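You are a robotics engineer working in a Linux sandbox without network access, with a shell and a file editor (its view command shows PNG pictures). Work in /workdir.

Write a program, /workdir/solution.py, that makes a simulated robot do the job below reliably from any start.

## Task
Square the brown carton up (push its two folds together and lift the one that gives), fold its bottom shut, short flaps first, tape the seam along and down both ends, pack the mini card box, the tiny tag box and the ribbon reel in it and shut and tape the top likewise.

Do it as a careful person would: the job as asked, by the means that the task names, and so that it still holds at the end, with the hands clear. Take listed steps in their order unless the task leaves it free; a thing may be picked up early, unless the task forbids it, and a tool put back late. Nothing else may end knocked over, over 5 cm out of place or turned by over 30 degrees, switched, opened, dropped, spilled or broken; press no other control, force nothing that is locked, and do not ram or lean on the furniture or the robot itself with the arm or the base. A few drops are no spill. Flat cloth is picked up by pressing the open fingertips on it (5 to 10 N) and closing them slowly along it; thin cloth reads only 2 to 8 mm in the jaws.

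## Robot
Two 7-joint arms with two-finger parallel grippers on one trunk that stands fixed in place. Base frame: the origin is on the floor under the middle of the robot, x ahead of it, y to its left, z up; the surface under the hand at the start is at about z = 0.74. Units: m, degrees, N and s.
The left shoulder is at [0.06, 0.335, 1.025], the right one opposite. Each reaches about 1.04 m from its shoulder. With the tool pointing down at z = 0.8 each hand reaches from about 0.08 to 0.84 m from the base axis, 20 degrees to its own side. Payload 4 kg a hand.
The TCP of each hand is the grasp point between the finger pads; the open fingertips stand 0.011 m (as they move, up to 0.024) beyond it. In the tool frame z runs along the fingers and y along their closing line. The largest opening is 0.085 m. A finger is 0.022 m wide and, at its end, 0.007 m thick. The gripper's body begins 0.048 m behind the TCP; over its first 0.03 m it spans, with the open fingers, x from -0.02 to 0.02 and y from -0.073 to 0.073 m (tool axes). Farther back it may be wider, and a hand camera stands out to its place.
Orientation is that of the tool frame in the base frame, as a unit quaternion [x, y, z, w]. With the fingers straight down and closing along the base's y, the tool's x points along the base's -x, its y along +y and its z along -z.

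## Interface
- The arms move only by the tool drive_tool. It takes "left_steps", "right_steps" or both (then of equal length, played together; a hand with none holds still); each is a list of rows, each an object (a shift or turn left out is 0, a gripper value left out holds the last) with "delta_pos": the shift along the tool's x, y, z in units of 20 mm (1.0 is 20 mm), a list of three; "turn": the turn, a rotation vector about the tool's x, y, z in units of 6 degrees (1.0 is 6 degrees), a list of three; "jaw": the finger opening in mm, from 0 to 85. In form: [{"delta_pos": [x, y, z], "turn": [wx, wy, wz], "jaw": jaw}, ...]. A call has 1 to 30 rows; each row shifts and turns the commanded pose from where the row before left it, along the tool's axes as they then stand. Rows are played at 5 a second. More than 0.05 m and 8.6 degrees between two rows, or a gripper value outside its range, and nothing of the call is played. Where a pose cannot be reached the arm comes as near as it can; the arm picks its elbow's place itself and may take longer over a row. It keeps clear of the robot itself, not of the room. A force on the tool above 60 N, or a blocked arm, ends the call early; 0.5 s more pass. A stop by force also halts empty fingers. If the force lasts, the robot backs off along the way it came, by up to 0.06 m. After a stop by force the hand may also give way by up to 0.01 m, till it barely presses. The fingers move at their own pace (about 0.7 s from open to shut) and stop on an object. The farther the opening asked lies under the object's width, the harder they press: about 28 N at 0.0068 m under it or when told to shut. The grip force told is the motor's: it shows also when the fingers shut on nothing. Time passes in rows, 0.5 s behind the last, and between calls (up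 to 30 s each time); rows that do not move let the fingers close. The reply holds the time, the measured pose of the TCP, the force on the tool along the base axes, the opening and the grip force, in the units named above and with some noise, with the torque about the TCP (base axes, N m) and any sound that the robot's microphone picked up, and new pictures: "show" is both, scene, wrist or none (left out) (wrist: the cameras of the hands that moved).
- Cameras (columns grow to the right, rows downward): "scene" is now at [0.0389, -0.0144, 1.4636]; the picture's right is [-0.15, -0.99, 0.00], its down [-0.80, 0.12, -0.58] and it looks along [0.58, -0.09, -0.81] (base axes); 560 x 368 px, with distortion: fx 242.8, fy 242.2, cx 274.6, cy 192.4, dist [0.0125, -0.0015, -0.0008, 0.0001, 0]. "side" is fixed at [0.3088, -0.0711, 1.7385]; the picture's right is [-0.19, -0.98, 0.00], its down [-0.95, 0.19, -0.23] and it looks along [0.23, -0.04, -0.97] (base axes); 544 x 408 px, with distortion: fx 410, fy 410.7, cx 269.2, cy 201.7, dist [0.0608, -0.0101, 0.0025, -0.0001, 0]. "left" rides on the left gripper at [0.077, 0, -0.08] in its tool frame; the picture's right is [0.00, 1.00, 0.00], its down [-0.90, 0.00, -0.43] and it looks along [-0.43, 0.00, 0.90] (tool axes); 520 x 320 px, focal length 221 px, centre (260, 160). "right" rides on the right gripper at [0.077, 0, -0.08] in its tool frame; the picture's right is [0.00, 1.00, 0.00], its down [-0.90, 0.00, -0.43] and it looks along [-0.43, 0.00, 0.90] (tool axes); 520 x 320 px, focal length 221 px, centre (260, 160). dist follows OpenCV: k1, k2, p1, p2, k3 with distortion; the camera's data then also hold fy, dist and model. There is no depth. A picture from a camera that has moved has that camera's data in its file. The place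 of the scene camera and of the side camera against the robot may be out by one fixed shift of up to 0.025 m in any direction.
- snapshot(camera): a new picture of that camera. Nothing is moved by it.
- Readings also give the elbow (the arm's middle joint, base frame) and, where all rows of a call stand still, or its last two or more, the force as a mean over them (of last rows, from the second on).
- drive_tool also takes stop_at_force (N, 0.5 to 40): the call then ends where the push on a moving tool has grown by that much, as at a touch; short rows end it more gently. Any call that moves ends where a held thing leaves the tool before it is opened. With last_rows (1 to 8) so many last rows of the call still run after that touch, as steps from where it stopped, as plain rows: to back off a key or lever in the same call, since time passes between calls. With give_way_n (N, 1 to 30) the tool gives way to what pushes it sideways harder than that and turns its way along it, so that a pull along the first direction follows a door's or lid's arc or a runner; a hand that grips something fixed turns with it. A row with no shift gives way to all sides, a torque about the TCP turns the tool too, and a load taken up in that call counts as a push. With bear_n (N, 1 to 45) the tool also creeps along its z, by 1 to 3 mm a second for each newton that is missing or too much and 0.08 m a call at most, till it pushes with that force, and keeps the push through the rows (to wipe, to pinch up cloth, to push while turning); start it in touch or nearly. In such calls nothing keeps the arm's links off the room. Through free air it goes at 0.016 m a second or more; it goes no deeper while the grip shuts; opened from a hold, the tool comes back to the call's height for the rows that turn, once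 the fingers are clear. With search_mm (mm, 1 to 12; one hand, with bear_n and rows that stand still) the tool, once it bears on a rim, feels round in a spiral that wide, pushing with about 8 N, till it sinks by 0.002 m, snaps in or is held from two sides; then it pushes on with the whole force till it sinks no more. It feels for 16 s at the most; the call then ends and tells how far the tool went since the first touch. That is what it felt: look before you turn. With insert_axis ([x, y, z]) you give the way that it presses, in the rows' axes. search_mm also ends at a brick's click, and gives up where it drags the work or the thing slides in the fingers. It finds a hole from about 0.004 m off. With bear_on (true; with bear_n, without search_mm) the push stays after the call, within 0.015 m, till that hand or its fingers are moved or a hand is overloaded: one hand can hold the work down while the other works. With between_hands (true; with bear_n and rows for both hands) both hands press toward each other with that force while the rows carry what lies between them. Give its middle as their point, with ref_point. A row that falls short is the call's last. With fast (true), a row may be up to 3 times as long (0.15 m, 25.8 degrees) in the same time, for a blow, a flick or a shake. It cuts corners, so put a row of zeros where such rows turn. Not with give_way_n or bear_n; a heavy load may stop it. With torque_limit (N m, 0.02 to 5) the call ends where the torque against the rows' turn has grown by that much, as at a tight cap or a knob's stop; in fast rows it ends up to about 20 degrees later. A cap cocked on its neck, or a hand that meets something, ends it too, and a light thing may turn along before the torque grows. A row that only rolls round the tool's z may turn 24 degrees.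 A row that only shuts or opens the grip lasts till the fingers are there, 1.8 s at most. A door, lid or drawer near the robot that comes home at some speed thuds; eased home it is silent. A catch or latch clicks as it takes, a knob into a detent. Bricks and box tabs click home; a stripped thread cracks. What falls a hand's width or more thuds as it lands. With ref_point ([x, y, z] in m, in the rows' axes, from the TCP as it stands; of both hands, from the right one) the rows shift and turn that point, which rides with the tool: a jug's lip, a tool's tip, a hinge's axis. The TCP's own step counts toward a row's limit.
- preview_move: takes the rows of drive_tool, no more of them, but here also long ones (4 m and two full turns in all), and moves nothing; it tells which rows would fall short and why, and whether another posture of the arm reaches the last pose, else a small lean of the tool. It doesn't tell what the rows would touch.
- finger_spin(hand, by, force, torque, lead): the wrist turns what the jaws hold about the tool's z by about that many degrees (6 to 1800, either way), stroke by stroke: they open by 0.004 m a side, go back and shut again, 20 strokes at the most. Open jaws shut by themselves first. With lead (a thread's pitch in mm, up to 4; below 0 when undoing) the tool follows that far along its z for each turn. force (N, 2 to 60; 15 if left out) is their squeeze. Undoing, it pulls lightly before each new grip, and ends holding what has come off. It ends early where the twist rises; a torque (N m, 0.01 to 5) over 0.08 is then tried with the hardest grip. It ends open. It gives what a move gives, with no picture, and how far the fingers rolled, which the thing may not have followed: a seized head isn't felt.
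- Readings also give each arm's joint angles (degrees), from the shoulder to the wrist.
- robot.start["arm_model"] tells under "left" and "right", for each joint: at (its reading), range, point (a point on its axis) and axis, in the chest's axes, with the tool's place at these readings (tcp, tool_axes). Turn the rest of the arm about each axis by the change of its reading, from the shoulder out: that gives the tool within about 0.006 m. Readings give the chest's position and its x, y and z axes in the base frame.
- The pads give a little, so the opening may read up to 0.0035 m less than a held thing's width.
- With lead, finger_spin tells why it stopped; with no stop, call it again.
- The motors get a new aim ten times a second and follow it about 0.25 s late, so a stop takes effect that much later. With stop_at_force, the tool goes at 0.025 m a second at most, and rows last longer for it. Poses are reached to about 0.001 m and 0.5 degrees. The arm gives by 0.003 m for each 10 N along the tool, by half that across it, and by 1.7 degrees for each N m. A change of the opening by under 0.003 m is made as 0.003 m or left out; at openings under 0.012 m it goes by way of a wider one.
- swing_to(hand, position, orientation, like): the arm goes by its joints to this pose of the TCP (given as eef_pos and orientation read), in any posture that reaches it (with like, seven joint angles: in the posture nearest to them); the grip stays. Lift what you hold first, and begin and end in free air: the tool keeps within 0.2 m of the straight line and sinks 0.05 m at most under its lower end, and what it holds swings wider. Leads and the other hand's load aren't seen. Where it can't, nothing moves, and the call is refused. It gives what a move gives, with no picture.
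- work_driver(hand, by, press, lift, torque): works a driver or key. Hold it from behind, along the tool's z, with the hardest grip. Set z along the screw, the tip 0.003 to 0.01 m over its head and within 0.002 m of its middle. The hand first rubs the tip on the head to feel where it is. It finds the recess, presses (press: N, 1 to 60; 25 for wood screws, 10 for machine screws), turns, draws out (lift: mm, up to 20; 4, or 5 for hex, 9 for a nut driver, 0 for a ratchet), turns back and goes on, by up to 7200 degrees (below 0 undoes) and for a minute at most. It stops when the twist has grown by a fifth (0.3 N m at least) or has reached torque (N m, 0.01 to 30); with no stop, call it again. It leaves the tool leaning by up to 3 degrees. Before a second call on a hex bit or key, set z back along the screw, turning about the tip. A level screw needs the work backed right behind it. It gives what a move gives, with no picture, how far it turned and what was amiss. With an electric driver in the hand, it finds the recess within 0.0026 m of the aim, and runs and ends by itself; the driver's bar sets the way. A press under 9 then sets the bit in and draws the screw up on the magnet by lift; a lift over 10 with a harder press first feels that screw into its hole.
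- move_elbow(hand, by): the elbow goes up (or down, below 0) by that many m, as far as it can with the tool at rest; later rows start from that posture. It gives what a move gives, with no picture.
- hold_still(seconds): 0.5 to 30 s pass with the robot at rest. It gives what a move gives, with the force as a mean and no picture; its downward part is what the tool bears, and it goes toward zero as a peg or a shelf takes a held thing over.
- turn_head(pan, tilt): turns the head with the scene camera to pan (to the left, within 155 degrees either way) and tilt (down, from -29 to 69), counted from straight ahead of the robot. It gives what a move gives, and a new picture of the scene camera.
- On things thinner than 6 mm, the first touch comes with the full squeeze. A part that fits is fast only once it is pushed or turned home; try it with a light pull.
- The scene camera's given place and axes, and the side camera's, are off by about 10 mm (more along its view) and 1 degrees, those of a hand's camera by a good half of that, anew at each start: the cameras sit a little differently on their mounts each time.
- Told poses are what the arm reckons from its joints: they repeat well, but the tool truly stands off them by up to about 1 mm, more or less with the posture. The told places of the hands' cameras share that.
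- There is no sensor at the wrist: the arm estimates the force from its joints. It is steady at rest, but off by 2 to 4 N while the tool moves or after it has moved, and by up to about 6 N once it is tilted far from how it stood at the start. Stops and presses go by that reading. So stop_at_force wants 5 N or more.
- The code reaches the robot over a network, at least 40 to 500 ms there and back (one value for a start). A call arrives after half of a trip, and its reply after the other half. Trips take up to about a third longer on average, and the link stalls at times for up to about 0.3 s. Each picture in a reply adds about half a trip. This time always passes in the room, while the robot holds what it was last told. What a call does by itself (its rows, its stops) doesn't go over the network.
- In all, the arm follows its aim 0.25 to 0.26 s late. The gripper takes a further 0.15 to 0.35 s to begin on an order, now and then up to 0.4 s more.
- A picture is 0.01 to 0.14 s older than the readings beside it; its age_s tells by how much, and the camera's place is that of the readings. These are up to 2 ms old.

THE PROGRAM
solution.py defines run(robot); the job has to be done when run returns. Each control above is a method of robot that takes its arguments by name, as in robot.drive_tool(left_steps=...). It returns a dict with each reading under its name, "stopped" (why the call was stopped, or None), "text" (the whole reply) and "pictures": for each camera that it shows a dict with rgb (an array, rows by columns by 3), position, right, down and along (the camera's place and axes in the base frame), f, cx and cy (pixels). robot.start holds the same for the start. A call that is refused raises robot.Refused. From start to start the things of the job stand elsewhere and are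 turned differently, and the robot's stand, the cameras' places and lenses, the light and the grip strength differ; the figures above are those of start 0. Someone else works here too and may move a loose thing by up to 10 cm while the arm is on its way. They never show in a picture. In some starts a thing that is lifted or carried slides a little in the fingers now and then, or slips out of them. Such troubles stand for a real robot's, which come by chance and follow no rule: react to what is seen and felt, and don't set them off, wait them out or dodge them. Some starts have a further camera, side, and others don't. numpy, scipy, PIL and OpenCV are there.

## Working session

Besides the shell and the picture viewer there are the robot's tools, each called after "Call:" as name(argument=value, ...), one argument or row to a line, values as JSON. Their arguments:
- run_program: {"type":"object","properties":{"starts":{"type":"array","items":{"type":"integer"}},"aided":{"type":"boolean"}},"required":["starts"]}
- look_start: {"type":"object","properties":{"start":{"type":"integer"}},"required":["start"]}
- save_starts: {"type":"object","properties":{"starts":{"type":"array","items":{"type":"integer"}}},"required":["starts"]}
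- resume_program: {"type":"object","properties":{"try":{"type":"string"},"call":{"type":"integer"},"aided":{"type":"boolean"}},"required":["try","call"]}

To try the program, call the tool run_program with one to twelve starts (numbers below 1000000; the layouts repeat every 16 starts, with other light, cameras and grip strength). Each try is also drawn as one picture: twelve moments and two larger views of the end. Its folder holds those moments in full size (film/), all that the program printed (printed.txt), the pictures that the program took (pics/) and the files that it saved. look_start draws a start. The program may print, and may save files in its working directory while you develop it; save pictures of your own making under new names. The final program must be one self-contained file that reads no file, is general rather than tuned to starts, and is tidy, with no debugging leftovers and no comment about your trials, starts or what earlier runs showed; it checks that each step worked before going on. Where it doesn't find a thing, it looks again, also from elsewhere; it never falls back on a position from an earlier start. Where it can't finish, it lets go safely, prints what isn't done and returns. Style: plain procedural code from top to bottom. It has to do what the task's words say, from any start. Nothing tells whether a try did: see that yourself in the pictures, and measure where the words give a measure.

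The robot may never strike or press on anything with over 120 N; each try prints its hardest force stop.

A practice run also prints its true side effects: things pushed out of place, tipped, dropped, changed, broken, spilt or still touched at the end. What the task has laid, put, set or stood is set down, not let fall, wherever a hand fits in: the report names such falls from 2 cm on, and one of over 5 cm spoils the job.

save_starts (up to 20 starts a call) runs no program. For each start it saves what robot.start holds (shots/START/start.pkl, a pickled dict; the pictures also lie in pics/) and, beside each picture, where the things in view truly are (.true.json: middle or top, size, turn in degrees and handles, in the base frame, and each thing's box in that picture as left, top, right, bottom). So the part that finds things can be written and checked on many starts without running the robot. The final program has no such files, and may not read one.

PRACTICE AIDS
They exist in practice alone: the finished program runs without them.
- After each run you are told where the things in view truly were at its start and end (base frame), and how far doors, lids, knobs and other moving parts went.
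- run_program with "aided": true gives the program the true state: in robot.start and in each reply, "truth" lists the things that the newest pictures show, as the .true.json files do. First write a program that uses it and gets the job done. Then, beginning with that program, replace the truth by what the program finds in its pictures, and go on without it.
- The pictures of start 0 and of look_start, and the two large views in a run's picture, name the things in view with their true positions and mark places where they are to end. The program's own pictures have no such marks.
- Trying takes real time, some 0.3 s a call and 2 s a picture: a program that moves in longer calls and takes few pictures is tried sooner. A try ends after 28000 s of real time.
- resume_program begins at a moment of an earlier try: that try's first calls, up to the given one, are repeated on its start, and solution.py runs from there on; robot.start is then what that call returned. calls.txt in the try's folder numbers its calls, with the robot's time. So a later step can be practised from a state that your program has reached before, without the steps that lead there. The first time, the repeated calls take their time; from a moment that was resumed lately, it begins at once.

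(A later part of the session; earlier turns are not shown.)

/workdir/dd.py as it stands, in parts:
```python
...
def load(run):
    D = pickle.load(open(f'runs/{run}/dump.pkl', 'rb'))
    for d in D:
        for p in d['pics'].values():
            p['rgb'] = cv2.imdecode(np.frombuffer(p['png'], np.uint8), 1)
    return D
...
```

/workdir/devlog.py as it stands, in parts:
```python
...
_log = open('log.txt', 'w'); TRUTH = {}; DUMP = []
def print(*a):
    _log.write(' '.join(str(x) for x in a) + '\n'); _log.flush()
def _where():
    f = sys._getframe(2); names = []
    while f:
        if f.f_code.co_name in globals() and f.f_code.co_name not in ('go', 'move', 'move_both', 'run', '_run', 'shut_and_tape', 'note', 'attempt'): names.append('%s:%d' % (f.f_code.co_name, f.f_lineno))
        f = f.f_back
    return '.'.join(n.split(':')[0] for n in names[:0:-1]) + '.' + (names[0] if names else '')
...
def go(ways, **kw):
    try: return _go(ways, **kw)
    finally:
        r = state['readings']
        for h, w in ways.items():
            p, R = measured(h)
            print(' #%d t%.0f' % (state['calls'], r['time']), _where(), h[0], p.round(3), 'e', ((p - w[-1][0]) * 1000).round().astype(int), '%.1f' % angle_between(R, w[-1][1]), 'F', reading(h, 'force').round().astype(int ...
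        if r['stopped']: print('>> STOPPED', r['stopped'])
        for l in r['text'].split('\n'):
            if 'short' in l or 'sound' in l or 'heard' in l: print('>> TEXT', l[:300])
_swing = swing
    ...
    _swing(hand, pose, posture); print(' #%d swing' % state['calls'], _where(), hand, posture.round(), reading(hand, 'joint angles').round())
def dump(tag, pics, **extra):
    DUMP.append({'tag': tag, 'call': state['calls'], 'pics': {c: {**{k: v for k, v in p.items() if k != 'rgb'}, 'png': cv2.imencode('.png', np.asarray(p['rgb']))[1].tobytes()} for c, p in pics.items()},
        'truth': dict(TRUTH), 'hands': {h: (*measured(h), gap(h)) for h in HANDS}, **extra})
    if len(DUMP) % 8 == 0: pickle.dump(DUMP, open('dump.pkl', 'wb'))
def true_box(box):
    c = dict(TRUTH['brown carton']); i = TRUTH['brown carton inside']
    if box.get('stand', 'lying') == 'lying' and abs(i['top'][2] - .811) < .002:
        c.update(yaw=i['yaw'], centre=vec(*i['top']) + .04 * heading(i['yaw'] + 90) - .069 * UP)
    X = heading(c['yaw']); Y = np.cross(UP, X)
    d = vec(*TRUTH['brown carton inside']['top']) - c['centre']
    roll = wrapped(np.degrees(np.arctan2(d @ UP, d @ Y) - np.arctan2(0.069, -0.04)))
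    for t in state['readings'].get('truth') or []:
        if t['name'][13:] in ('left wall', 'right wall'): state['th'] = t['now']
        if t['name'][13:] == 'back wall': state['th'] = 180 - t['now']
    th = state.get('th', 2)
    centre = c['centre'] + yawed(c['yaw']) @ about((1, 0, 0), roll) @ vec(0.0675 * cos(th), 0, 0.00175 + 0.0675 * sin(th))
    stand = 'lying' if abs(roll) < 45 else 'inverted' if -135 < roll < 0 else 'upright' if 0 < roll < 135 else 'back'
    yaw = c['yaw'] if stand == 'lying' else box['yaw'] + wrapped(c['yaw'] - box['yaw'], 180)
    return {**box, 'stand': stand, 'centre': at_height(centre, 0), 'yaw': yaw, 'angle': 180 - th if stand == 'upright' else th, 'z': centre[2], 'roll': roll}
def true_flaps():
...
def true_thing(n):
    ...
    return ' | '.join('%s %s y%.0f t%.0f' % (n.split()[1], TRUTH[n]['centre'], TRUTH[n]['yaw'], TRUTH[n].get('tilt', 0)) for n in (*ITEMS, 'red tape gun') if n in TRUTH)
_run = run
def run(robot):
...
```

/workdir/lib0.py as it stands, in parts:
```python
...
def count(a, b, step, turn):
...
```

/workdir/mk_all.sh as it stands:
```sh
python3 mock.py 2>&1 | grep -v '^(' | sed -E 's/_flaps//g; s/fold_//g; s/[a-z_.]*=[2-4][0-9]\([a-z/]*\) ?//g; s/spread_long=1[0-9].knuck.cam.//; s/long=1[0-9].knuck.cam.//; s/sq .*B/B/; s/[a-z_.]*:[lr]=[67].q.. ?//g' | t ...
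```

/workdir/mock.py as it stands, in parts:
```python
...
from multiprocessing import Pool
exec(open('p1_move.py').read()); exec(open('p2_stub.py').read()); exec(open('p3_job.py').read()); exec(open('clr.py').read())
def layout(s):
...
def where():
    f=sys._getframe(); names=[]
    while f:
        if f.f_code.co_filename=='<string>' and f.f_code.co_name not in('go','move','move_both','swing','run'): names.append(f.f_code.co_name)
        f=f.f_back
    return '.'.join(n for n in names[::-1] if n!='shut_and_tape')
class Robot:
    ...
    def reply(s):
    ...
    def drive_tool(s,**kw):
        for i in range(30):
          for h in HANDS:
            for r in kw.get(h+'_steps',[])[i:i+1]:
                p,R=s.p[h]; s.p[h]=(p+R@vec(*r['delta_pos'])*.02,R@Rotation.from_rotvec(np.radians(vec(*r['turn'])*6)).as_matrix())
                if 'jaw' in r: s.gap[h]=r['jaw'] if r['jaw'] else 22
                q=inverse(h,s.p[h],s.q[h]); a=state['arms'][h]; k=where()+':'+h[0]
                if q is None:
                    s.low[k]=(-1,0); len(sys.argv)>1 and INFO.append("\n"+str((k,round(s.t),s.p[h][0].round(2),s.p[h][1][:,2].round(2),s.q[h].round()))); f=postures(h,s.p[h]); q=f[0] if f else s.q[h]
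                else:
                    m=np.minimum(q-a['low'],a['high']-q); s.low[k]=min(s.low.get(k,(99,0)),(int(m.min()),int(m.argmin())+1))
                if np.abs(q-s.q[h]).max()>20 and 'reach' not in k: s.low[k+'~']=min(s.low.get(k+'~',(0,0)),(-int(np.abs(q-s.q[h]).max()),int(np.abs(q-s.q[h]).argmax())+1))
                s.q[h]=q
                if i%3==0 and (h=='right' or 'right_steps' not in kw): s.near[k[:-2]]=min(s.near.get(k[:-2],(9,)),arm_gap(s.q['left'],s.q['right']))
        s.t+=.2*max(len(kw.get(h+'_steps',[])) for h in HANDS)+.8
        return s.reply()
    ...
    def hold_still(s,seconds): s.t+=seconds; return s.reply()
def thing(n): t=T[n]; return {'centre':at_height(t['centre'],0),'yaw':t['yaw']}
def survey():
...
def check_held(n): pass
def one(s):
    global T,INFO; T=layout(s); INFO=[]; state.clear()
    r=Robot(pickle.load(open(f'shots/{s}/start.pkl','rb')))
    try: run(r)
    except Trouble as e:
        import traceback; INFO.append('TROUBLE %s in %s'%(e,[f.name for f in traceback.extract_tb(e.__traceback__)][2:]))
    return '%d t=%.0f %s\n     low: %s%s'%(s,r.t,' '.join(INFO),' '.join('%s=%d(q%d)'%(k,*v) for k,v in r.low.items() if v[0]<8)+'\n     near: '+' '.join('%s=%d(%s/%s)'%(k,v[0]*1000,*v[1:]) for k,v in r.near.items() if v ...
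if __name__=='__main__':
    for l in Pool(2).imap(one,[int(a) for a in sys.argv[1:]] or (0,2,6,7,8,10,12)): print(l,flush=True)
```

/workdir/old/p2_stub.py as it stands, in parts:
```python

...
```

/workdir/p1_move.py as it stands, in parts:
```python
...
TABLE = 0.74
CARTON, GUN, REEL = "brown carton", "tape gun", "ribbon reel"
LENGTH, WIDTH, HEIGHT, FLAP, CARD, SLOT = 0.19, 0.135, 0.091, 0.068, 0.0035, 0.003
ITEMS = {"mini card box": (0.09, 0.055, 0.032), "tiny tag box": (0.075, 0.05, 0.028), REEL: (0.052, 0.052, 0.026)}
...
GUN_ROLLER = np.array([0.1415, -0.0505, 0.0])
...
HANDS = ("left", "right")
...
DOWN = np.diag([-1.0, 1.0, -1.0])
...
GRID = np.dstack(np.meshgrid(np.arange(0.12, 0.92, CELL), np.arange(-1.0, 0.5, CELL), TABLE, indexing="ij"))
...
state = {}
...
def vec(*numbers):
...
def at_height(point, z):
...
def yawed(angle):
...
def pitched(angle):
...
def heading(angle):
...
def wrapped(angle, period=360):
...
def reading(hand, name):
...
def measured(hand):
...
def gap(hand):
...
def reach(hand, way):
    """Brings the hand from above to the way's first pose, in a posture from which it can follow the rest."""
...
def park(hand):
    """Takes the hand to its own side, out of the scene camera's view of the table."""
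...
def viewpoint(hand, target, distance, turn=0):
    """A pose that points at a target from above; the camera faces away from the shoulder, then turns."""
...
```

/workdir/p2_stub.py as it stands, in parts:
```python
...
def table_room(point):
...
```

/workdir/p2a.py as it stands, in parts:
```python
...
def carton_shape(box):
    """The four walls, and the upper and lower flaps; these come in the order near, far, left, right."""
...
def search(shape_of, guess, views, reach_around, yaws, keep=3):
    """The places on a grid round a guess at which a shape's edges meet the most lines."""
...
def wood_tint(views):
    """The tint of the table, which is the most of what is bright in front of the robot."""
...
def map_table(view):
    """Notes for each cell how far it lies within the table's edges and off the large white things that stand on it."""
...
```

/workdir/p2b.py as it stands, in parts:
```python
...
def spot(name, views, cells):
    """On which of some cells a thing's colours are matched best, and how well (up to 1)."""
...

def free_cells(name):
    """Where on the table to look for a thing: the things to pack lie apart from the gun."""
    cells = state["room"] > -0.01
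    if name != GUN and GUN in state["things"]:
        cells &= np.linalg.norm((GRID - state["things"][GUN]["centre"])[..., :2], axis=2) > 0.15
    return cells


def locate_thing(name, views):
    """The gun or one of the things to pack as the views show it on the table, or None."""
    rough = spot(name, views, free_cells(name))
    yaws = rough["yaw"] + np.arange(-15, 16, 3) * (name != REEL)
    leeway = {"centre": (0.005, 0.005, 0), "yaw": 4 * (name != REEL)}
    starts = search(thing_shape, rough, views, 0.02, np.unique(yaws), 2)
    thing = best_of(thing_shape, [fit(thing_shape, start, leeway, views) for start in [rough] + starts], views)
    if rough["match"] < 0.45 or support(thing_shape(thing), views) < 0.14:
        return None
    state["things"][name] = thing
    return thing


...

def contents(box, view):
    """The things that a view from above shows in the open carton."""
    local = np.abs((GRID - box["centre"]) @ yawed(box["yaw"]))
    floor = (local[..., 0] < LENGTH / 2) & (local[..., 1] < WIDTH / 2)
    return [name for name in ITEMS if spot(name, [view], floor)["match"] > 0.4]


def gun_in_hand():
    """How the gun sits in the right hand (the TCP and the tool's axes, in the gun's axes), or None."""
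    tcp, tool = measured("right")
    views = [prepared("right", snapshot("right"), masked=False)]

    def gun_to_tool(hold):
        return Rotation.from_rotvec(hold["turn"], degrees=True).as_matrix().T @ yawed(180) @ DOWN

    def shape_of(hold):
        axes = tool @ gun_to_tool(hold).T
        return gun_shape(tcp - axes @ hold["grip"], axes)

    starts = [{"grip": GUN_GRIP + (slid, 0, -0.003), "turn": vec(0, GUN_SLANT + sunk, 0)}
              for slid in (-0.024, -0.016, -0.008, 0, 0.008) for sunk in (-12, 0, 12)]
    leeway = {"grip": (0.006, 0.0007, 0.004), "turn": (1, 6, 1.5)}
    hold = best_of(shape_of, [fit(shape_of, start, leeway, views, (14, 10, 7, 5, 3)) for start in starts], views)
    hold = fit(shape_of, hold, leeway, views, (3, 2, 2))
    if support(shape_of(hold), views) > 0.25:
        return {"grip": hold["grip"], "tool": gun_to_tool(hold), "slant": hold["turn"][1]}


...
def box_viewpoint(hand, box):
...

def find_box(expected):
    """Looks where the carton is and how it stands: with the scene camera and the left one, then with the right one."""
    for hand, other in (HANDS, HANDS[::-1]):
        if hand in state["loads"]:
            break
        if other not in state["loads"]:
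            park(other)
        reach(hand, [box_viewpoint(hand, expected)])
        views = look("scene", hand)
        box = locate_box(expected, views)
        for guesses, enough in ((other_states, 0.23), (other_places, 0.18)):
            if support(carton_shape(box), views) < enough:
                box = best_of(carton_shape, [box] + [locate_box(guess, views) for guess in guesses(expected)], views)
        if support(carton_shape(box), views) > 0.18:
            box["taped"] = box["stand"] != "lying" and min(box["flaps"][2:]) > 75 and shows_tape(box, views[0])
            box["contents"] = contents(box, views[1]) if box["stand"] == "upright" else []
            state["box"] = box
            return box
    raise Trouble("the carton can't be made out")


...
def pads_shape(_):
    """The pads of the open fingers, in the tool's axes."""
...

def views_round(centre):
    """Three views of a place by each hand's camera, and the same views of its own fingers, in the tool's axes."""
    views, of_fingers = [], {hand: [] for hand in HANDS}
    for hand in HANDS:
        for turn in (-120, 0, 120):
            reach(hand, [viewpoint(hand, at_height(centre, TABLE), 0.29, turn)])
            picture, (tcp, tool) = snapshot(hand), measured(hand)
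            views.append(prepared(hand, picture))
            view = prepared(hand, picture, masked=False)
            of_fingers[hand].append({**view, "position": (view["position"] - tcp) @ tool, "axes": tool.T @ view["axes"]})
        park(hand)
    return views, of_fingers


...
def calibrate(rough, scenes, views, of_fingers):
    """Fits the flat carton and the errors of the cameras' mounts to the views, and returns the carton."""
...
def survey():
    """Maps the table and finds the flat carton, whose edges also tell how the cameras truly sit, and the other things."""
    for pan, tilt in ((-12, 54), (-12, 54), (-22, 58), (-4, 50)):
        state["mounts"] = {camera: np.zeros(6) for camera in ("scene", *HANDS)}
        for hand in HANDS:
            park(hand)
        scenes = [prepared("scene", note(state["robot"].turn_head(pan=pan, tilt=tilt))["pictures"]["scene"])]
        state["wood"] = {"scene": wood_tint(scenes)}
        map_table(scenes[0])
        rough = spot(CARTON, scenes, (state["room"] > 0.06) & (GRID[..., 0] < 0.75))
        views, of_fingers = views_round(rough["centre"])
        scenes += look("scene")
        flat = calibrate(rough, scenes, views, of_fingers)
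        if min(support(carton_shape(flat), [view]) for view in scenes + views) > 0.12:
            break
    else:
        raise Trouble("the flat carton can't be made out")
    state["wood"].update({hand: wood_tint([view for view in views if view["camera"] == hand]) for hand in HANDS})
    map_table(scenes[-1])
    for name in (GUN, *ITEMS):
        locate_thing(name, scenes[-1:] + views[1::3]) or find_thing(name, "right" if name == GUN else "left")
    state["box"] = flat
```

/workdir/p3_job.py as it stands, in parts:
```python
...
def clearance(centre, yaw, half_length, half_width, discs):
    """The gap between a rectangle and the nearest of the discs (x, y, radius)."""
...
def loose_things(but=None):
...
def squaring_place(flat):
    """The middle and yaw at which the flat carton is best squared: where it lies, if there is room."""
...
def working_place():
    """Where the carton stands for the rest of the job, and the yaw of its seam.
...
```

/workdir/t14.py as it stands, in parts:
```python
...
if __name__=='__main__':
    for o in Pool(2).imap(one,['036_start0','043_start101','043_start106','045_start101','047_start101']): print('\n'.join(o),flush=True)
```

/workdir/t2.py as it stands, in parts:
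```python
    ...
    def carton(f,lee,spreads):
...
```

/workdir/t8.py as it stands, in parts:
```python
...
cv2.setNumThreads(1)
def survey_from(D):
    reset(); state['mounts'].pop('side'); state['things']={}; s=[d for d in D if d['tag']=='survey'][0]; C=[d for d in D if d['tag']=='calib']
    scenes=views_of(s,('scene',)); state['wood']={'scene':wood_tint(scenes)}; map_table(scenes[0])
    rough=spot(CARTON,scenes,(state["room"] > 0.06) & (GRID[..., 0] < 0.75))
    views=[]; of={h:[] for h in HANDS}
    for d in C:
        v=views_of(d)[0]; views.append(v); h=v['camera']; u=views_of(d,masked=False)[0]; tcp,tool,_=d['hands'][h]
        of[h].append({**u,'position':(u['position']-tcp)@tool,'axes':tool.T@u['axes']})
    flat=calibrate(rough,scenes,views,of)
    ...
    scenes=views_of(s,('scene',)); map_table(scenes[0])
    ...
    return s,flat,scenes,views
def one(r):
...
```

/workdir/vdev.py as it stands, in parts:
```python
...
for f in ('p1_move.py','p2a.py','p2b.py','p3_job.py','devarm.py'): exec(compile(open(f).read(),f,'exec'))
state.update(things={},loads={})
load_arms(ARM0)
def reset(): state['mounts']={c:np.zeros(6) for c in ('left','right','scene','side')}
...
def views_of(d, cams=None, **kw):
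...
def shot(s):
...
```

```bash
cd /workdir && export OMP_NUM_THREADS=1 OPENBLAS_NUM_THREADS=1; python3 - <<'E'
s=open('p2b.py').read()
def rep(a,b):
    global s
    assert s.count(a)==1,(a,s.count(a)); s=s.replace(a,b)
def cut(a,b,new):
    global s
    i=s.index(a); j=s.index(b,i) if b else len(s)
    s=s[:i]+new+s[j:]
cut('def contents','def gun_in_hand','''def contents(box, views):
    """The things that any of the views shows in the open carton."""
    return [name for name in ITEMS if any(spot(name, [view], under(box))["match"] > 0.35 for view in views)]


''')
rep('contents(box, views[1])','contents(box, views)')
cut('def free_cells','def locate_thing','''def under(box):
    """The cells on which the standing carton stands."""
    return (np.abs((GRID - box["centre"]) @ yawed(box["yaw"]))[..., :2] < (LENGTH / 2, WIDTH / 2)).all(axis=2)


def free_cells(name):
    """Where on the table to look for a thing: not in the carton, and the things to pack lie apart from the gun."""
    cells = (state["room"] > -0.01) & ~under(state["box"])
    if name != GUN and GUN in state["things"]:
        cells &= np.linalg.norm((GRID - state["things"][GUN]["centre"])[..., :2], axis=2) > 0.15
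    return cells


''')
rep('''    state["box"] = flat
''','')
rep('''        flat = calibrate(rough, scenes, views, of_fingers)
''','''        flat = state["box"] = calibrate(rough, scenes, views, of_fingers)
''')
open('p2b.py','w').write(s)

s=open('mock.py').read()
rep("exec(open('p1_move.py').read()); exec(open('p2_stub.py').read()); exec(open('p3_job.py').read());","exec(open('vdev.py').read()); cv2.setNumThreads(1);")
rep("f.f_code.co_filename=='<string>' and f.f_code.co_name not in('go','move','move_both','swing','run')","f.f_code.co_filename[:1]=='p' and f.f_code.co_name not in('go','move','move_both','swing','run','persist','approach','square_carton','pack_things','fold_flaps','tape_seam','square')")
rep("s.gap[h]=r['jaw'] if r['jaw'] else 22","s.gap[h]=22 if (r['jaw'] in(0,19) and 'take_gun' in where()) else r['jaw']+4.5 if 'grip' in where() else r['jaw']")
cut('def thing(n)','def one(s)','''def thing(n): t=T['red tape gun' if n==GUN else n]; return {'name':n,'centre':at_height(t['centre'],0),'yaw':t['yaw'],**OVER.get(n,{})}
OVER={}
def survey():
    keep=state['readings']; reset(); v=views_of(shot(S),('scene',)); state['readings']=keep
    c=thing('brown carton'); flat={'stand':'lying','centre':c['centre']+.0675*heading(c['yaw']),'yaw':c['yaw'],'angle':2}
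    g=search(carton_shape,flat,v,.06,[flat['yaw']],1)[0]; state['mounts']['scene'][:3]=(flat['centre']-g['centre'])@v[0]['axes']
    state['wood']={'scene':wood_tint(v)}; map_table(v[0])
    for h in HANDS: park(h)
    state['things']={n:thing(n) for n in (*ITEMS,GUN)}; state['box']=flat; sq=squaring_place(flat); B=working_place()
    INFO.append('sq %s->%s'%(np.r_[flat['centre'][:2],flat['yaw']].round(2),np.r_[sq[0][:2],sq[1]].round(2))); INFO.append('B %s %s room %.3f items %.3f'%(B[0][:2].round(2),B[1],table_room(B[0]),clearance(B[0],B[1],.1,.1,loose_things(GUN))))
    for h in HANDS:
        for a in (-120,0,120): reach(h,[viewpoint(h,at_height(flat['centre'],TABLE),.29,a)])
        park(h)
def find_box(box):
    if 'right' not in state['loads']: park('right')
    reach('left',[box_viewpoint('left',box)])
    state['box']={'taped':False,'contents':[],**box}; return state['box']
def glance(box,*h): return {**box,'taped':box.get('flaps',(0,))[0]==90}
_pack=pack
def pack(box,name,end): return {**_pack(box,name,end),'contents':[name]}
def locate_thing(n,v): return state['things'][n]
def look(*c): return None
def look_again(*a): pass
def heard(s): return s=='rip'
import os; TAU=float(os.environ.get('TAU',34))
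def gun_in_hand(): return {'slant':TAU,'grip':vec(-.061,-.017,-.005),'tool':pitched(-TAU)@yawed(180)@DOWN}
def push_at(*a): return 6
_print=print
def print(*a,**k):
    if k.get('flush'): _print(*a,**k)
    else: INFO.append('!! '+str(a[0]))
''')
rep("global T,INFO; T=layout(s);","global T,INFO,S; S=s; T=layout(s);")
rep("or (0,2,6,7,8,10,12))","or range(16))")
open('mock.py','w').write(s)
E
sed -i 's/^def survey_from(D):/def survey_from(D):\n    state["box"]={"centre":vec(0,0,0),"yaw":0}/' t8.py; sed -i "s/^state.update(things={},loads={})/state.update(things={},loads={},box={'centre':vec(0,0,0),'yaw':0})/" vdev.py; cat clr.py | head -30; time python3 mock.py 0 12 2>&1 | cut -c1-900
```

```text
def capsules(hand, q):
    tcp, tool, P, A = forward(hand, np.array(q, float))
    z, x, y = tool[:, 2], tool[:, 0], tool[:, 1]
    w = tcp - .31 * z
    return [('upper', P[1], P[3], .05), ('fore', P[3], w, .047), ('hand', w, tcp - .1 * z, .045), ('cam', tcp - .107 * z - .04 * x, tcp - .107 * z + .08 * x, .025),
            ('knuck', tcp - .075 * z - .045 * y, tcp - .075 * z + .045 * y, .022), ('tip', tcp - .06 * z, tcp + .012 * z, .012)]
def seg_dist(a, b, c, d):
    s = np.linspace(0, 1, 15)[:, None]; P = a + (b - a) * s; t = np.clip((P - c) @ (d - c) / ((d - c) @ (d - c)), 0, 1)
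    return np.linalg.norm(P - c - t[:, None] * (d - c), axis=1).min()
def arm_gap(ql, qr):
    return min((seg_dist(a[1], a[2], b[1], b[2]) - a[3] - b[3], a[0], b[0]) for a in capsules('left', ql) for b in capsules('right', qr))
_ag = arm_gap
def arm_gap(ql, qr):
    return min((seg_dist(a[1], a[2], b[1], b[2]) - a[3] - b[3] + .02 * (a[0] == b[0] == 'cam'), a[0], b[0]) for a in capsules('left', ql) for b in capsules('right', qr))
0 t=922 sq [  0.49  -0.14 -83.  ]->[  0.49  -0.14 -83.  ] B [ 0.49 -0.21] 204 room 0.148 items 0.139
     low: reach:l=1(q5) turn_over.carry:l=6(q5) turn_over.carry:l~=-23(q7)
     near: park.reach=43(cam/knuck) fold_short_flaps.reach=28(cam/upper) fold_short_flaps=25(cam/hand) fold_long_flaps=20(tip/tip) lay_tape=43(cam/tip) spread_long_flaps=13(knuck/cam)
     swings: park:r park:l reach:r park:r reach:l park:r reach:l fold_long_flaps:r park:r lay_tape:l reach:l park:r reach:l spread_long_flaps:l spread_long_flaps:r park:r reach:l pack:l reach:l pack.pick_up:l reach:l fold_long_flaps:r park:r lay_tape:l reach:l
12 t=954 sq [  0.53  -0.11 -20.  ]->[  0.51  -0.15 -82.  ] B [ 0.49 -0.21] 204 room 0.208 items 0.128
     low: reach:l=1(q5) slide_flat.reach:l=6(q5) turn_over.carry:l=6(q5) turn_over.carry:l~=-23(q7)
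     near: park.reach=43(cam/knuck) slide_flat.reach.swing=40(fore/cam) slide_flat.reach=32(fore/cam) fold_short_flaps.reach=28(cam/upper) fold_short_flaps=25(cam/hand) fold_long_flaps=20(tip/tip) lay_tape=43(cam/tip) spread_long_flaps=13(knuck/cam)
     swings: park:r park:l reach:r park:r slide_flat:l slide_flat:r park:r reach:l square_up:l reach:l park:r reach:l fold_long_flaps:r park:r take_gun:r lay_tape:l reach:l park:r reach:l spread_long_flaps:l spread_long_flaps:r park:r reach:l pack.pick_up.find_thing:l reach:l fold_long_flaps:r park:r take_gun:r lay_tape:l reach:l
real	0m13.343s
user	0m25.894s
sys	0m0.191s
```

```bash
cd /workdir && df -h . | tail -1; du -sh runs; ls runs/047_start101/pics | head -4; cp devlog.py old/devlog_ctx9.py; python3 - <<'E'
s=open('devlog.py').read()
def rep(a,b):
    global s
    assert s.count(a)==1,(a,s.count(a)); s=s.replace(a,b)
def cut(a,b,new):
    global s
    i=s.index(a); j=s.index(b,i) if b else len(s)
    s=s[:i]+new+s[j:]
rep("('go', 'move', 'move_both', 'run', '_run', 'shut_and_tape', 'note', 'attempt')","('go', 'move', 'move_both', 'run', '_run', 'shut_and_tape', 'note', 'persist', 'approach', 'square_carton', 'pack_things', 'fold_flaps', 'tape_seam', 'square')")
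rep('''def print(*a):
    _log.write(''','''_print = print
def print(*a):
    if not str(a[0]).startswith(('>>', ' #')): _print(*a); a = ('>> !!! #%d' % state.get('calls', 0), *a)
    _log.write(''')
rep("print('>> TEXT', l[:300])","print(' # TEXT', l[:300])")
cut('def dump(','def true_box','''def dump(tag, pics, **extra):
    with open('dump.pkl', 'ab') as f:
        pickle.dump({'tag': tag, 'call': state['calls'], 'pics': {c: {**{k: v for k, v in p.items() if k != 'rgb'}, 'png': cv2.imencode('.png', np.asarray(p['rgb']))[1].tobytes()} for c, p in pics.items()},
        'truth': dict(TRUTH), 'hands': {h: (*measured(h), gap(h)) for h in HANDS}, 'joints': {h: reading(h, 'joint angles') for h in HANDS}, 'where': _where(), **extra}, f)
PICS = {}
def snapshot(camera):
    r = state['robot'].snapshot(camera=camera); state['calls'] += 1
    for t in r.get('truth') or []: TRUTH[t['name']] = t; SEEN.append(t)
    PICS[camera] = r['pictures'][camera]; return PICS[camera]
SEEN = []
def flush(tag, **extra):
    dump(tag, dict(PICS), **extra); PICS.clear()
def save_state(): pickle.dump({k: v for k, v in state.items() if k not in ('robot', 'readings')}, open('state_%d.pkl' % state['calls'], 'wb'))
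''')
rep("for t in state['readings'].get('truth') or []:","for t in SEEN[-60:]:")
cut('_run = run',None,'''def mm(v): return (np.asarray(v)[:2] * 1000).round().astype(int)
def safe(f):
    try: return f()
    except Exception as e: return '?' if TRUTH else ''
SUP = []
_support = support
def support(*a): SUP.append(_support(*a)); return SUP[-1]
_views_round = views_round
def views_round(c):
    global snapshot
    real = snapshot
    def shoot(cam): p = real(cam); flush('calib'); return p
    snapshot = shoot
    try: return _views_round(c)
    finally: snapshot = real
_calibrate = calibrate
def calibrate(rough, scenes, views, of):
    flat = _calibrate(rough, scenes, views, of); flush('survey')
    print('>> calib m%.2f' % rough['match'], flat['centre'][:2].round(3), 'y%.1f' % flat['yaw'], 'sup', np.array([_support(carton_shape(flat), [v]) for v in scenes + views]).round(2), 'pads', np.array([_support(pads_shape(0), of[h]) for h in HANDS]).round(2),
          safe(lambda: ('e', mm(flat['centre'] - true_box(flat)['centre']))))
    return flat
_find_box = find_box
def find_box(expected):
    n = len(SUP)
    try: b = _find_box(expected)
    except Trouble: flush('box', expect=expected, stay=False); print('>> box lost', np.round(SUP[n:], 2)); raise
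    t = safe(lambda: true_box(b)); flush('box', expect=expected, found=b, true=t, stay=False)
    print('>> #%d t%.0f box' % (state['calls'], state['readings']['time']), b['stand'][:3], b['centre'][:2].round(3), 'y%.0f a%.0f' % (b['yaw'], b['angle']), np.round(b.get('flaps', ())).astype(int), 'TAPED' * b['taped'], ''.join(n[0] for n in b['contents']), 's%.2f' % SUP[-1], '(s0 %.2f)' % SUP[n] if SUP[n] < .23 else '',
          'd', mm(b['centre'] - expected['centre']), '%.0f' % (b['yaw'] - expected['yaw']), safe(lambda: '| e %s %.0f %.0f %s %s' % (mm(b['centre'] - t['centre']), b['yaw'] - t['yaw'], b['angle'] - t['angle'], t['stand'] if t['stand'] != b['stand'] else '', true_flaps())))
    return b
_glance = glance; _evidence = evidence
def glance(box, *hands):
    global evidence
    E = []
    def evidence(*a): E.append(_evidence(*a)); return E[-1]
    b = None
    try: b = _glance(box, *hands); return b
    finally:
        evidence = _evidence; flush('glance', expect=box, found=b)
        print('>> glance', _where().split('.')[0], 'here %.0f/%d there %.0f/%d' % (*E[1], *E[0]), 'MOVED' if b is None else 'd %s %.1f' % (mm(b['centre'] - box['centre']), b['yaw'] - box['yaw']), safe(lambda: 'e %s' % mm(b['centre'] - true_box(b)['centre'])))
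_locate_thing = locate_thing
def locate_thing(name, views):
    t = _locate_thing(name, views); tn = 'red tape gun' if name == GUN else name
    if PICS: flush('gun' if name == GUN else 'item', name=name, found=t)
    print('>> #%d' % state['calls'], name, 's%.2f' % SUP[-1], t and 'm%.2f %s y%.0f' % (t['match'], t['centre'][:2].round(3), t['yaw']), safe(lambda: 'e %s %.0f' % (mm(t['centre'] - true_thing(tn)['centre']), wrapped(t['yaw'] - TRUTH[tn]['yaw'], 180) * (name != REEL))))
    return t
_look_again = look_again
def look_again(thing, hand):
    try: _look_again(thing, hand)
    finally: flush('again', thing=thing); print('>> again s%.2f' % SUP[-1])
_gun_in_hand = gun_in_hand
def gun_in_hand():
    h = _gun_in_hand(); t = safe(true_held); flush('held', found=h, true=t); p, R = measured('right')
    print('>> #%d held s%.2f' % (state['calls'], SUP[-1]), h and '%s %.0f' % ((h['grip'] * 1000).round(), h['slant']), safe(lambda: 'e %s' % (1000 * (p - R @ h['tool'].T @ (h['grip'] - GUN_ROLLER) - t['roller'])).round()))
    return h
_push_at = push_at
def push_at(*a): f = _push_at(*a); print('>> press %.1f' % f); return f
_persist = persist
def persist(step, done, *details):
    print('>> == #%d t%.0f' % (state['calls'], state['readings']['time']), step.__name__, *details); save_state(); _persist(step, done, *details)
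_run = run
def run(robot):
    for t in robot.start.get('truth') or []: TRUTH[t['name']] = t
    t0 = time.time()
    try: _run(robot)
    except Exception: print('ERROR', traceback.format_exc())
    print('>> END real %.0f s' % (time.time() - t0), safe(things_line), safe(true_flaps))
''')
open('devlog.py','w').write(s)
s=open('dd.py').read()
rep("    D = pickle.load(open(f'runs/{run}/dump.pkl', 'rb'))\n","""    f = open(f'runs/{run}/dump.pkl', 'rb'); D = pickle.load(f)
    if isinstance(D, dict):
        D = [D]
        try:
            while True: D.append(pickle.load(f))
        except EOFError: pass
""")
open('dd.py','w').write(s)
E
cat > dry.py <<'E'
# dry run of solution.py against a kinematic mock, fed with the pictures of an earlier run: catches plain errors
import sys, os, pickle, json, numpy as np
from dd import load
D=load('043_start101'); src=open('mock.py').read()
pre=src[:src.index('def thing(n)')].replace("exec(open('vdev.py').read()); cv2.setNumThreads(1);","os.chdir('tmp'); exec(compile(open('../solution.py').read(),'psolution','exec')); os.chdir('..');")
exec(pre); INFO=[]; sys.argv=sys.argv[:1]
st=pickle.load(open('shots/5/start.pkl','rb'))
CAL=[d for d in D if d['tag']=='calib']; SUR=[d for d in D if d['tag']=='survey'][0]; BOX=[d for d in D if d['tag']=='box']
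def snap(s,camera):
    w=where(); p=s.p.get(camera,s.p['left'])[0]
    if 'survey' in w and camera=='scene': d=SUR
    elif 'views_round' in w: d=CAL.pop(0)
    else:
        C=[d for d in D if camera in d['pics'] and d['tag'] not in('calib','survey')]
        if 'find_box' in w or 'glance' in w:
            f=sys._getframe()
            while f.f_code.co_name not in('find_box','glance'): f=f.f_back
            e=f.f_locals.get('expected') or f.f_locals['box']
            C=[d for d in BOX if d['true']['stand']==e['stand']]
            d=min(C,key=lambda d:np.abs(np.subtract(d['expect'].get('flaps',(0,)*4),e.get('flaps',(0,)*4))).sum()+abs(d['true']['angle']-e['angle'])+1000*np.linalg.norm(d['true']['centre']-e['centre'])+abs(d['true']['yaw']-e['yaw'])+5*d['stay']-.001*d['call'])
            if camera not in d['pics']: d=D[2+3]
        else: d=min(C,key=lambda d:np.linalg.norm(d['hands'][camera][0]-p) if camera in HANDS else 0)
    return {'pictures':d['pics'],'truth':list(d['truth'].values()),'text':'','stopped':None}
Robot.snapshot=snap
Robot.turn_head=lambda s,**k:{**s.reply(),'pictures':SUR['pics']}
heard=lambda s:s=='rip'
os.chdir('tmp'); os.system('rm -f dump.pkl state_*.pkl'); run(Robot(st)); os.system('grep ">>" log.txt | cut -c1-220')
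E
export OMP_NUM_THREADS=1 OPENBLAS_NUM_THREADS=1; ./mk.sh p1_move.py p2a.py p2b.py p3_job.py devlog.py; time python3 dry.py 2>&1 | tail -70
```

```text
/dev/vda        252G  2.4G   79G   3% /
786M	runs
343_left.json
343_left.png
344_scene.json
344_scene.png
>> calib m0.82 [ 0.55  -0.266] y-96.2 sup [0.27 0.27 0.18 0.21 0.16 0.23 0.23 0.24] pads [0.03 0.05] ('e', array([-1,  0]))
>> #26 tape gun s0.30 m0.84 [ 0.553 -0.494] y344 e [1 5] -0
>> #26 mini card box s0.17 m0.82 [0.572 0.034] y118 e [-2 -1] -1
>> #26 tiny tag box s0.30 m0.75 [0.698 0.06 ] y128 e [4 4] 0
>> #26 ribbon reel s0.13 None ?
>> #32 ribbon reel s0.28 m0.92 [ 0.379 -0.051] y0 e [ 3 -2] 0
>> == #32 t57 square
>> glance  here 118/447 there 118/447 d [0 1] 0.1 e [-2  1]
>> #49 t91 box lyi [ 0.511 -0.226] y-92 a2 []   s0.21 (s0 0.21) d [ 21 -19] 10 | e [-4 -2] -0 0  rb=90
>> !!! #49 square: the flat carton didn't slide along
>> #54 t96 box lyi [ 0.511 -0.225] y-92 a3 []   s0.22 (s0 0.22) d [0 0] 0 | e [-3 -2] -0 1  rb=90
>> glance  here 58/447 there 58/447 d [-1  1] -0.3 e [-41  42]
>> #71 t131 box lyi [ 0.514 -0.223] y-94 a3 []   s0.21 (s0 0.21) d [-37 -13] -12 | e [0 0] -2 1  rb=90
>> !!! #71 square: the flat carton didn't slide along
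>> #76 t137 box lyi [ 0.511 -0.225] y-92 a3 []   s0.23  d [-3 -1] 2 | e [-3 -1] -0 1  rb=90
>> glance  here 60/454 there 60/454 d [-1  1] -0.2 e [-41  42]
>> #93 t171 box lyi [ 0.514 -0.223] y-94 a3 []   s0.21 (s0 0.21) d [-37 -13] -12 | e [-1  1] -2 1  rb=90
>> !!! #93 square: the flat carton didn't slide along
>> #98 t177 box lyi [ 0.511 -0.225] y-92 a3 []   s0.24  d [-3 -2] 2 | e [-3 -1] -0 1  rb=90
>> glance  here 62/453 there 62/453 d [-1  1] -0.2 e [-41  43]
>> #115 t211 box lyi [ 0.513 -0.223] y-94 a4 []   s0.21 (s0 0.21) d [-38 -13] -12 | e [-1  1] -2 2  rb=90
>> !!! #115 square: the flat carton didn't slide along
>> #120 t217 box lyi [ 0.511 -0.224] y-92 a4 []   s0.24  d [-2 -1] 1 | e [-3  0] -0 2  rb=90
>> glance  here 61/450 there 61/450 d [-1  1] -0.2 e [-41  43]
>> #137 t251 box lyi [ 0.513 -0.223] y-93 a4 []   s0.22 (s0 0.22) d [-38 -14] -11 | e [-1  1] -1 2  rb=90
>> !!! #137 square: the flat carton didn't slide along
>> !!! #137 Given up: square failed 5 times. Not done: square the carton up, shut and tape its bottom, pack the three things, shut and tape its top.
>> END real 101 s card [0.574, 0.035, 0.756] y119 t0 | tag [0.694, 0.056, 0.754] y-52 t0 | reel [0.376, -0.049, 0.753] y-87 t0 | tape [0.552, -0.499, 0.769] y-16 t0 rb=90
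square: the flat carton didn't slide along
square: the flat carton didn't slide along
square: the flat carton didn't slide along
square: the flat carton didn't slide along
square: the flat carton didn't slide along
Given up: square failed 5 times. Not done: square the carton up, shut and tape its bottom, pack the three things, shut and tape its top.
real	1m42.187s
user	1m41.680s
sys	0m0.660s
```

```bash
cd /workdir && export OMP_NUM_THREADS=1 OPENBLAS_NUM_THREADS=1; time python3 mock.py 2>&1 | sed -E 's/_flaps//g; s/fold_//g; s/[a-z_.]*=[2-4][0-9]\([a-z/]*\) ?//g; s/spread_long=1[0-9].knuck.cam.//; s/long=1[0-9].knuck.cam.//; s/[a-z_.]*:[lr]=[67].q.. ?//g' | tr -s ' \n' | paste - - - | cut -c1-330
```

```text
0 t=922 sq [ 0.49 -0.14 -83. ]->[ 0.49 -0.14 -83. ] B [ 0.49 -0.21] 204 room 0.148 items 0.139	 low: reach:l=1(q5) turn_over.carry:l~=-23(q7)	 near: | 27 swings
1 t=916 sq [ 0.58 -0.08 -87. ]->[ 0.58 -0.08 -87. ] B [ 0.49 -0.21] 204 room 0.196 items 0.095	 low: reach:l=1(q5) turn_over.carry:l~=-23(q7)	 near: | 27 swings
2 t=931 sq [ 0.41 -0.13 -102. ]->[ 0.41 -0.13 -102. ] B [ 0.48 -0.18] 208 room 0.228 items 0.098	 low: 	 near: | 34 swings
3 t=953 sq [ 0.51 -0.21 -103. ]->[ 0.49 -0.19 -92. ] B [ 0.49 -0.21] 204 room 0.204 items 0.071	 low: reach:l=1(q5) turn_over.carry:l~=-23(q7)	 near: | 31 swings
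4 t=959 sq [ 0.5 -0.22 -90. ]->[ 0.5 -0.2 -90. ] B [ 0.49 -0.21] 204 room 0.244 items 0.101	 low: reach:l=1(q5) turn_over.carry:l~=-23(q7)	 near: | 27 swings
5 t=944 sq [ 0.55 -0.27 -96. ]->[ 0.51 -0.22 -92. ] B [ 0.49 -0.21] 204 room 0.196 items 0.067	 low: reach:l=1(q5) turn_over.carry:l~=-23(q7)	 near: | 27 swings
6 t=947 sq [ 0.5 -0.29 -106. ]->[ 0.46 -0.27 -92. ] B [ 0.5 -0.21] 204 room 0.212 items 0.055	 low: reach:l=2(q5) turn_over.carry:l~=-23(q7)	 near: | 29 swings
7 t=930 sq [ 0.42 -0.18 -85. ]->[ 0.42 -0.18 -85. ] B [ 0.45 -0.12] 216 room 0.144 items 0.023	 low: reach:l=4(q5) turn_over.carry.reach:r=3(q6) turn_over.carry:l~=-40(q3)	 near: | 30 swings
8 t=947 sq [ 0.42 -0.06 -97. ]->[ 0.42 -0.06 -97. ] B [ 0.47 -0.14] 214 room 0.224 items 0.138	 low: turn_over.carry:l=4(q4)	 near: | 37 swings
9 t=962 sq [ 0.6 -0.18 -74. ]->[ 0.56 -0.17 -82. ] B [ 0.49 -0.21] 204 room 0.148 items 0.128	 low: reach:l=1(q5) turn_over.carry:l~=-23(q7)	 near: | 29 swings
10 t=939 sq [ 0.33 -0.21 -105. ]->[ 0.39 -0.19 -102. ] B [ 0.44 -0.16] 208 room 0.168 items 0.036	 low: 	 near: | 23 swings
11 t=960 sq [ 0.49 -0.23 -100. ]->[ 0.45 -0.25 -100. ] B [ 0.49 -0.21] 204 room 0.148 items 0.033	 low: reach:l=1(q5) turn_over.carry:l~=-23(q7)	 near: | 34 swings
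12 t=954 sq [ 0.53 -0.11 -20. ]->[ 0.51 -0.15 -82. ] B [ 0.49 -0.21] 204 room 0.208 items 0.128	 low: reach:l=1(q5) turn_over.carry:l~=-23(q7)	 near: | 36 swings
13 t=922 sq [ 0.5 -0.2 -98. ]->[ 0.5 -0.2 -98. ] B [ 0.49 -0.21] 204 room 0.204 items 0.077	 low: reach:l=1(q5) turn_over.carry:l~=-23(q7)	 near: | 29 swings
14 t=959 sq [ 0.49 -0.19 -21. ]->[ 0.49 -0.2 -92. ] B [ 0.5 -0.21] 204 room 0.200 items 0.114	 low: reach:l=2(q5) turn_over.carry:l~=-23(q7)	 near: | 38 swings
15 t=948 sq [ 0.48 -0.22 -112. ]->[ 0.46 -0.21 -102. ] B [ 0.49 -0.21] 204 room 0.203 items 0.125	 low: reach:l=1(q5) turn_over.carry:l~=-23(q7)	 near: | 28 swings
real	1m57.924s
user	3m47.644s
sys	0m0.729s
```

```bash
cd /workdir; grep -c . solution.py
```

```text
1545
```

Call:
run_program(
  starts=[0,2,3,7,10,11,12,15],
  aided=true,
)

```text
start 0: the program ran to its end; ended at 317 s after 85 calls; force stops 0; side effects: none; picture: runs/049_start0/film.png
truly, at the start (base frame, m): brown carton middle [0.481, -0.077, 0.742], turned -83.0 degrees; mini card box middle [0.633, 0.079, 0.756], turned 9.0 degrees; brown carton inside top [0.442, -0.082, 0.811], turned -83.0 degrees; tiny tag box middle [0.503, 0.1, 0.754], turned 144.0 degrees; ribbon reel middle [0.764, 0.078, 0.753], turned -167.0 degrees; brown carton back top flap middle [0.576, -0.202, 0.75], turned to 0.0 degrees (shut 90.0, open 0.0); brown carton back wall middle [0.497, -0.211, 0.75], turned to 178.0 degrees (shut 90.0, open 0.0); brown carton back bottom flap middle [0.417, -0.221, 0.75], turned to 0.0 degrees (shut 90.0, open 0.0); red tape gun middle [0.538, -0.52, 0.769], turned 5.0 degrees; brown carton front top flap middle [0.56, -0.068, 0.742], turned to 0.0 degrees (shut 90.0, open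 0.0); brown carton left top flap middle [0.553, -0.041, 0.748], turned to 0.0 degrees (shut 90.0, open 0.0); brown carton left wall middle [0.478, -0.05, 0.748], turned to 2.0 degrees (shut 90.0, open 0.0); brown carton front bottom flap middle [0.401, -0.087, 0.742], turned to 0.0 degrees (shut 90.0, open 0.0); carton leaflet middle [0.878, -0.221, 0.873], turned -81.0 degrees; brown carton left bottom flap middle [0.402, -0.059, 0.748], turned to 0.0 degrees (shut 90.0, open 0.0)
truly, at the end (base frame, m): brown carton middle [0.421, -0.215, 0.854], turned -85.0 degrees; mini card box middle [0.633, 0.079, 0.756], turned 9.0 degrees; brown carton inside top [0.49, -0.209, 0.894], turned -85.0 degrees; tiny tag box middle [0.503, 0.1, 0.754], turned 144.0 degrees; ribbon reel middle [0.764, 0.078, 0.753], turned -167.0 degrees; brown carton left bottom flap middle [0.481, -0.115, 0.93], turned to -0.0 degrees (shut 90.0, open 0.0); brown carton front bottom flap middle [0.421, -0.215, 0.934], turned to 0.0 degrees (shut 90.0, open 0.0); brown carton back bottom flap middle [0.559, -0.207, 0.934], turned to 0.0 degrees (shut 90.0, open 0.0); brown carton left wall middle [0.481, -0.115, 0.854], turned to 87.8 degrees (shut 90.0, open 0.0); brown carton right bottom flap middle [0.499, -0.307, 0.93], turned to 0.0 degrees (shut 90.0, open 0.0); brown carton back wall middle [0.559, -0.207, 0.854], turned to 92.2 degrees (shut 90.0, open 0.0); brown carton left top flap middle [0.481, -0.115, 0.778], turned to -0.0 degrees (shut 90.0, open 0.0); brown carton right wall middle [0.499, -0.307, 0.854], turned to 87.8 degrees (shut 90.0, open 0.0); brown carton front top flap middle [0.421, -0.215, 0.774], turned to 0.3 degrees (shut 90.0, open 0.0); brown carton back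 top flap middle [0.559, -0.207, 0.774], turned to 0.1 degrees (shut 90.0, open 0.0); red tape gun middle [0.538, -0.52, 0.769], turned 5.0 degrees
truly, parts that move: brown carton back top flap turns from 90 (shut) to 0 (open) degrees: 0 at the start, 0 to 0.1 on the way, 0.1 at the end; brown carton back wall turns from 90 (shut) to 0 (open) degrees: 178 at the start, 45 to 178 on the way, 92.2 at the end; brown carton back bottom flap turns from 90 (shut) to 0 (open) degrees: 0 at the start, 0 to 0 on the way, 0 at the end; brown carton front top flap turns from 90 (shut) to 0 (open) degrees: 0 at the start, 0 to 0.3 on the way, 0.3 at the end; brown carton left top flap turns from 90 (shut) to 0 (open) degrees: 0 at the start, 0 to 0 on the way, -0 at the end; brown carton left wall turns from 90 (shut) to 0 (open) degrees: 2 at the start, 2 to 135 on the way, 87.8 at the end; brown carton front bottom flap turns from 90 (shut) to 0 (open) degrees: 0 at the start, 0 to 0 on the way, 0 at the end; brown carton left bottom flap turns from 90 (shut) to 0 (open) degrees: 0 at the start, 0 to 0 on the way, -0 at the end
ERROR Traceback (most recent call last):
  File "solution.py", line 1939, in run
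    try: _run(robot)
         ~~~~^^^^^^^
  File "solution.py", line 1784, in run
    job()
    ~~~^^
  File "solution.py", line 1757, in square_carton
    persist(stand_up, lambda box: box["stand"] == "inverted")
    ~~~~~~~^^^^^^^^^^^^^^^^^^^^^^^^^^^^^^^^^^^^^^^^^^^^^^^^^^
  File "solution.py", line 1934, in persist
    print('>> == #%d t%.0f' % (state['calls'], state['readings']['time']), step.__name__, *details); save_state(); _persist(step, done, *details)
                                                                                                                   ~~~~~~~~^^^^^^^^^^^^^^^^^^^^^^
  File "solution.py", line 1745, in persist
    if done(state["box"]) or done(find_box(step(state["box"], *details))):
                                  ~~~~~~~~^^^^^^^^^^^^^^^^^^^^^^^^^^^^^^
  File "solution.py", line 1902, in find_box
    print('>> #%d t%.0f box' % (state['calls'], state['readings']['time']), b['stand'][:3], b['centre'][:2].round(3), 'y%.0f a%.0f' % (b['yaw'], b['angle']), np.round(b.get('flaps', ())).astype(int), 'TAPED' * b['taped'], ''.join(n[0] for n in b['contents']), 's%.2f' % SUP[-1], '(s0 %.2f)' % SUP[n] if SUP[n] < .23 else '',
                                                                                                                                                                                                        ~~~~~~~~^~~~~~~~~~~~
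TypeError: can't multiply sequence by non-int of type 'numpy.bool'

start 2: the program ran to its end; ended at 311 s after 86 calls; force stops 0; side effects: none; picture: runs/049_start2/film.png
truly, at the start (base frame, m): brown carton middle [0.425, -0.061, 0.742], turned -102.0 degrees; mini card box middle [0.477, 0.156, 0.756], turned -95.0 degrees; brown carton inside top [0.387, -0.053, 0.811], turned -102.0 degrees; tiny tag box middle [0.382, 0.114, 0.754], turned 128.0 degrees; ribbon reel middle [0.593, 0.057, 0.753], turned -128.0 degrees; brown carton back top flap middle [0.477, -0.209, 0.75], turned to 0.0 degrees (shut 90.0, open 0.0); brown carton back wall middle [0.398, -0.193, 0.75], turned to 178.0 degrees (shut 90.0, open 0.0); brown carton front top flap middle [0.504, -0.077, 0.742], turned to 0.0 degrees (shut 90.0, open 0.0); brown carton left top flap middle [0.506, -0.049, 0.748], turned to 0.0 degrees (shut 90.0, open 0.0); brown carton left wall middle [0.431, -0.034, 0.748], turned to 2.0 degrees (shut 90.0, open 0.0); red tape gun middle [0.462, -0.389, 0.769], turned 16.0 degrees; brown carton back bottom flap middle [0.32, -0.177, 0.75], turned to 0.0 degrees (shut 90.0, open 0.0); carton leaflet middle [0.793, -0.14, 0.873], turned -88.0 degrees; brown carton front bottom flap middle [0.347, -0.045, 0.742], turned to 0.0 degrees (shut 90.0, open 0.0); brown carton left bottom flap middle [0.356, -0.018, 0.748], turned to 0.0 degrees (shut 90.0, open 0.0)
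truly, at the end (base frame, m): brown carton middle [0.413, -0.186, 0.854], turned -84.0 degrees; mini card box middle [0.477, 0.156, 0.756], turned -95.0 degrees; brown carton inside top [0.482, -0.179, 0.894], turned -84.0 degrees; tiny tag box middle [0.337, 0.184, 0.754], turned 128.0 degrees; ribbon reel middle [0.593, 0.057, 0.753], turned -128.0 degrees; brown carton left bottom flap middle [0.473, -0.086, 0.93], turned to -0.0 degrees (shut 90.0, open 0.0); brown carton front bottom flap middle [0.413, -0.186, 0.934], turned to 0.1 degrees (shut 90.0, open 0.0); brown carton back bottom flap middle [0.552, -0.178, 0.934], turned to 0.0 degrees (shut 90.0, open 0.0); brown carton left wall middle [0.473, -0.086, 0.854], turned to 87.1 degrees (shut 90.0, open 0.0); brown carton right bottom flap middle [0.492, -0.278, 0.93], turned to 0.0 degrees (shut 90.0, open 0.0); brown carton back wall middle [0.552, -0.178, 0.854], turned to 92.9 degrees (shut 90.0, open 0.0); brown carton left top flap middle [0.473, -0.086, 0.778], turned to -0.0 degrees (shut 90.0, open 0.0); brown carton right wall middle [0.493, -0.278, 0.854], turned to 87.1 degrees (shut 90.0, open 0.0); brown carton front top flap middle [0.414, -0.186, 0.774], turned to 0.4 degrees (shut 90.0, open 0.0); brown carton back top flap middle [0.552, -0.178, 0.774], turned to -0.0 degrees (shut 90.0, open 0.0); brown carton right top flap middle [0.492, -0.278, 0.778], turned to 0.0 degrees (shut 90.0, open 0.0)
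truly, parts that move: brown carton back top flap turns from 90 (shut) to 0 (open) degrees: 0 at the start, 0 to 0 on the way, -0 at the end; brown carton back wall turns from 90 (shut) to 0 (open) degrees: 178 at the start, 45 to 178 on the way, 92.9 at the end; brown carton front top flap turns from 90 (shut) to 0 (open) degrees: 0 at the start, 0 to 0.4 on the way, 0.4 at the end; brown carton left top flap turns from 90 (shut) to 0 (open) degrees: 0 at the start, 0 to 0 on the way, -0 at the end; brown carton left wall turns from 90 (shut) to 0 (open) degrees: 2 at the start, 2 to 135 on the way, 87.1 at the end; brown carton back bottom flap turns from 90 (shut) to 0 (open) degrees: 0 at the start, 0 to 0 on the way, 0 at the end; brown carton front bottom flap turns from 90 (shut) to 0 (open) degrees: 0 at the start, 0 to 0.1 on the way, 0.1 at the end; brown carton left bottom flap turns from 90 (shut) to 0 (open) degrees: 0 at the start, 0 to 0 on the way, -0 at the end
ERROR Traceback (most recent call last):
  File "solution.py", line 1939, in run
    try: _run(robot)
         ~~~~^^^^^^^
  File "solution.py", line 1784, in run
    job()
    ~~~^^
  File "solution.py", line 1757, in square_carton
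    persist(stand_up, lambda box: box["stand"] == "inverted")
    ~~~~~~~^^^^^^^^^^^^^^^^^^^^^^^^^^^^^^^^^^^^^^^^^^^^^^^^^^
  File "solution.py", line 1934, in persist
    print('>> == #%d t%.0f' % (state['calls'], state['readings']['time']), step.__name__, *details); save_state(); _persist(step, done, *details)
                                                                                                                   ~~~~~~~~^^^^^^^^^^^^^^^^^^^^^^
  File "solution.py", line 1745, in persist
    if done(state["box"]) or done(find_box(step(state["box"], *details))):
                                  ~~~~~~~~^^^^^^^^^^^^^^^^^^^^^^^^^^^^^^
  File "solution.py", line 1902, in find_box
    print('>> #%d t%.0f box' % (state['calls'], state['readings']['time']), b['stand'][:3], b['centre'][:2].round(3), 'y%.0f a%.0f' % (b['yaw'], b['angle']), np.round(b.get('flaps', ())).astype(int), 'TAPED' * b['taped'], ''.join(n[0] for n in b['contents']), 's%.2f' % SUP[-1], '(s0 %.2f)' % SUP[n] if SUP[n] < .23 else '',
                                                                                                                                                                                                        ~~~~~~~~^~~~~~~~~~~~
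TypeError: can't multiply sequence by non-int of type 'numpy.bool'

start 3: the program ran to its end; ended at 366 s after 106 calls; force stops 0; side effects: none; picture: runs/049_start3/film.png
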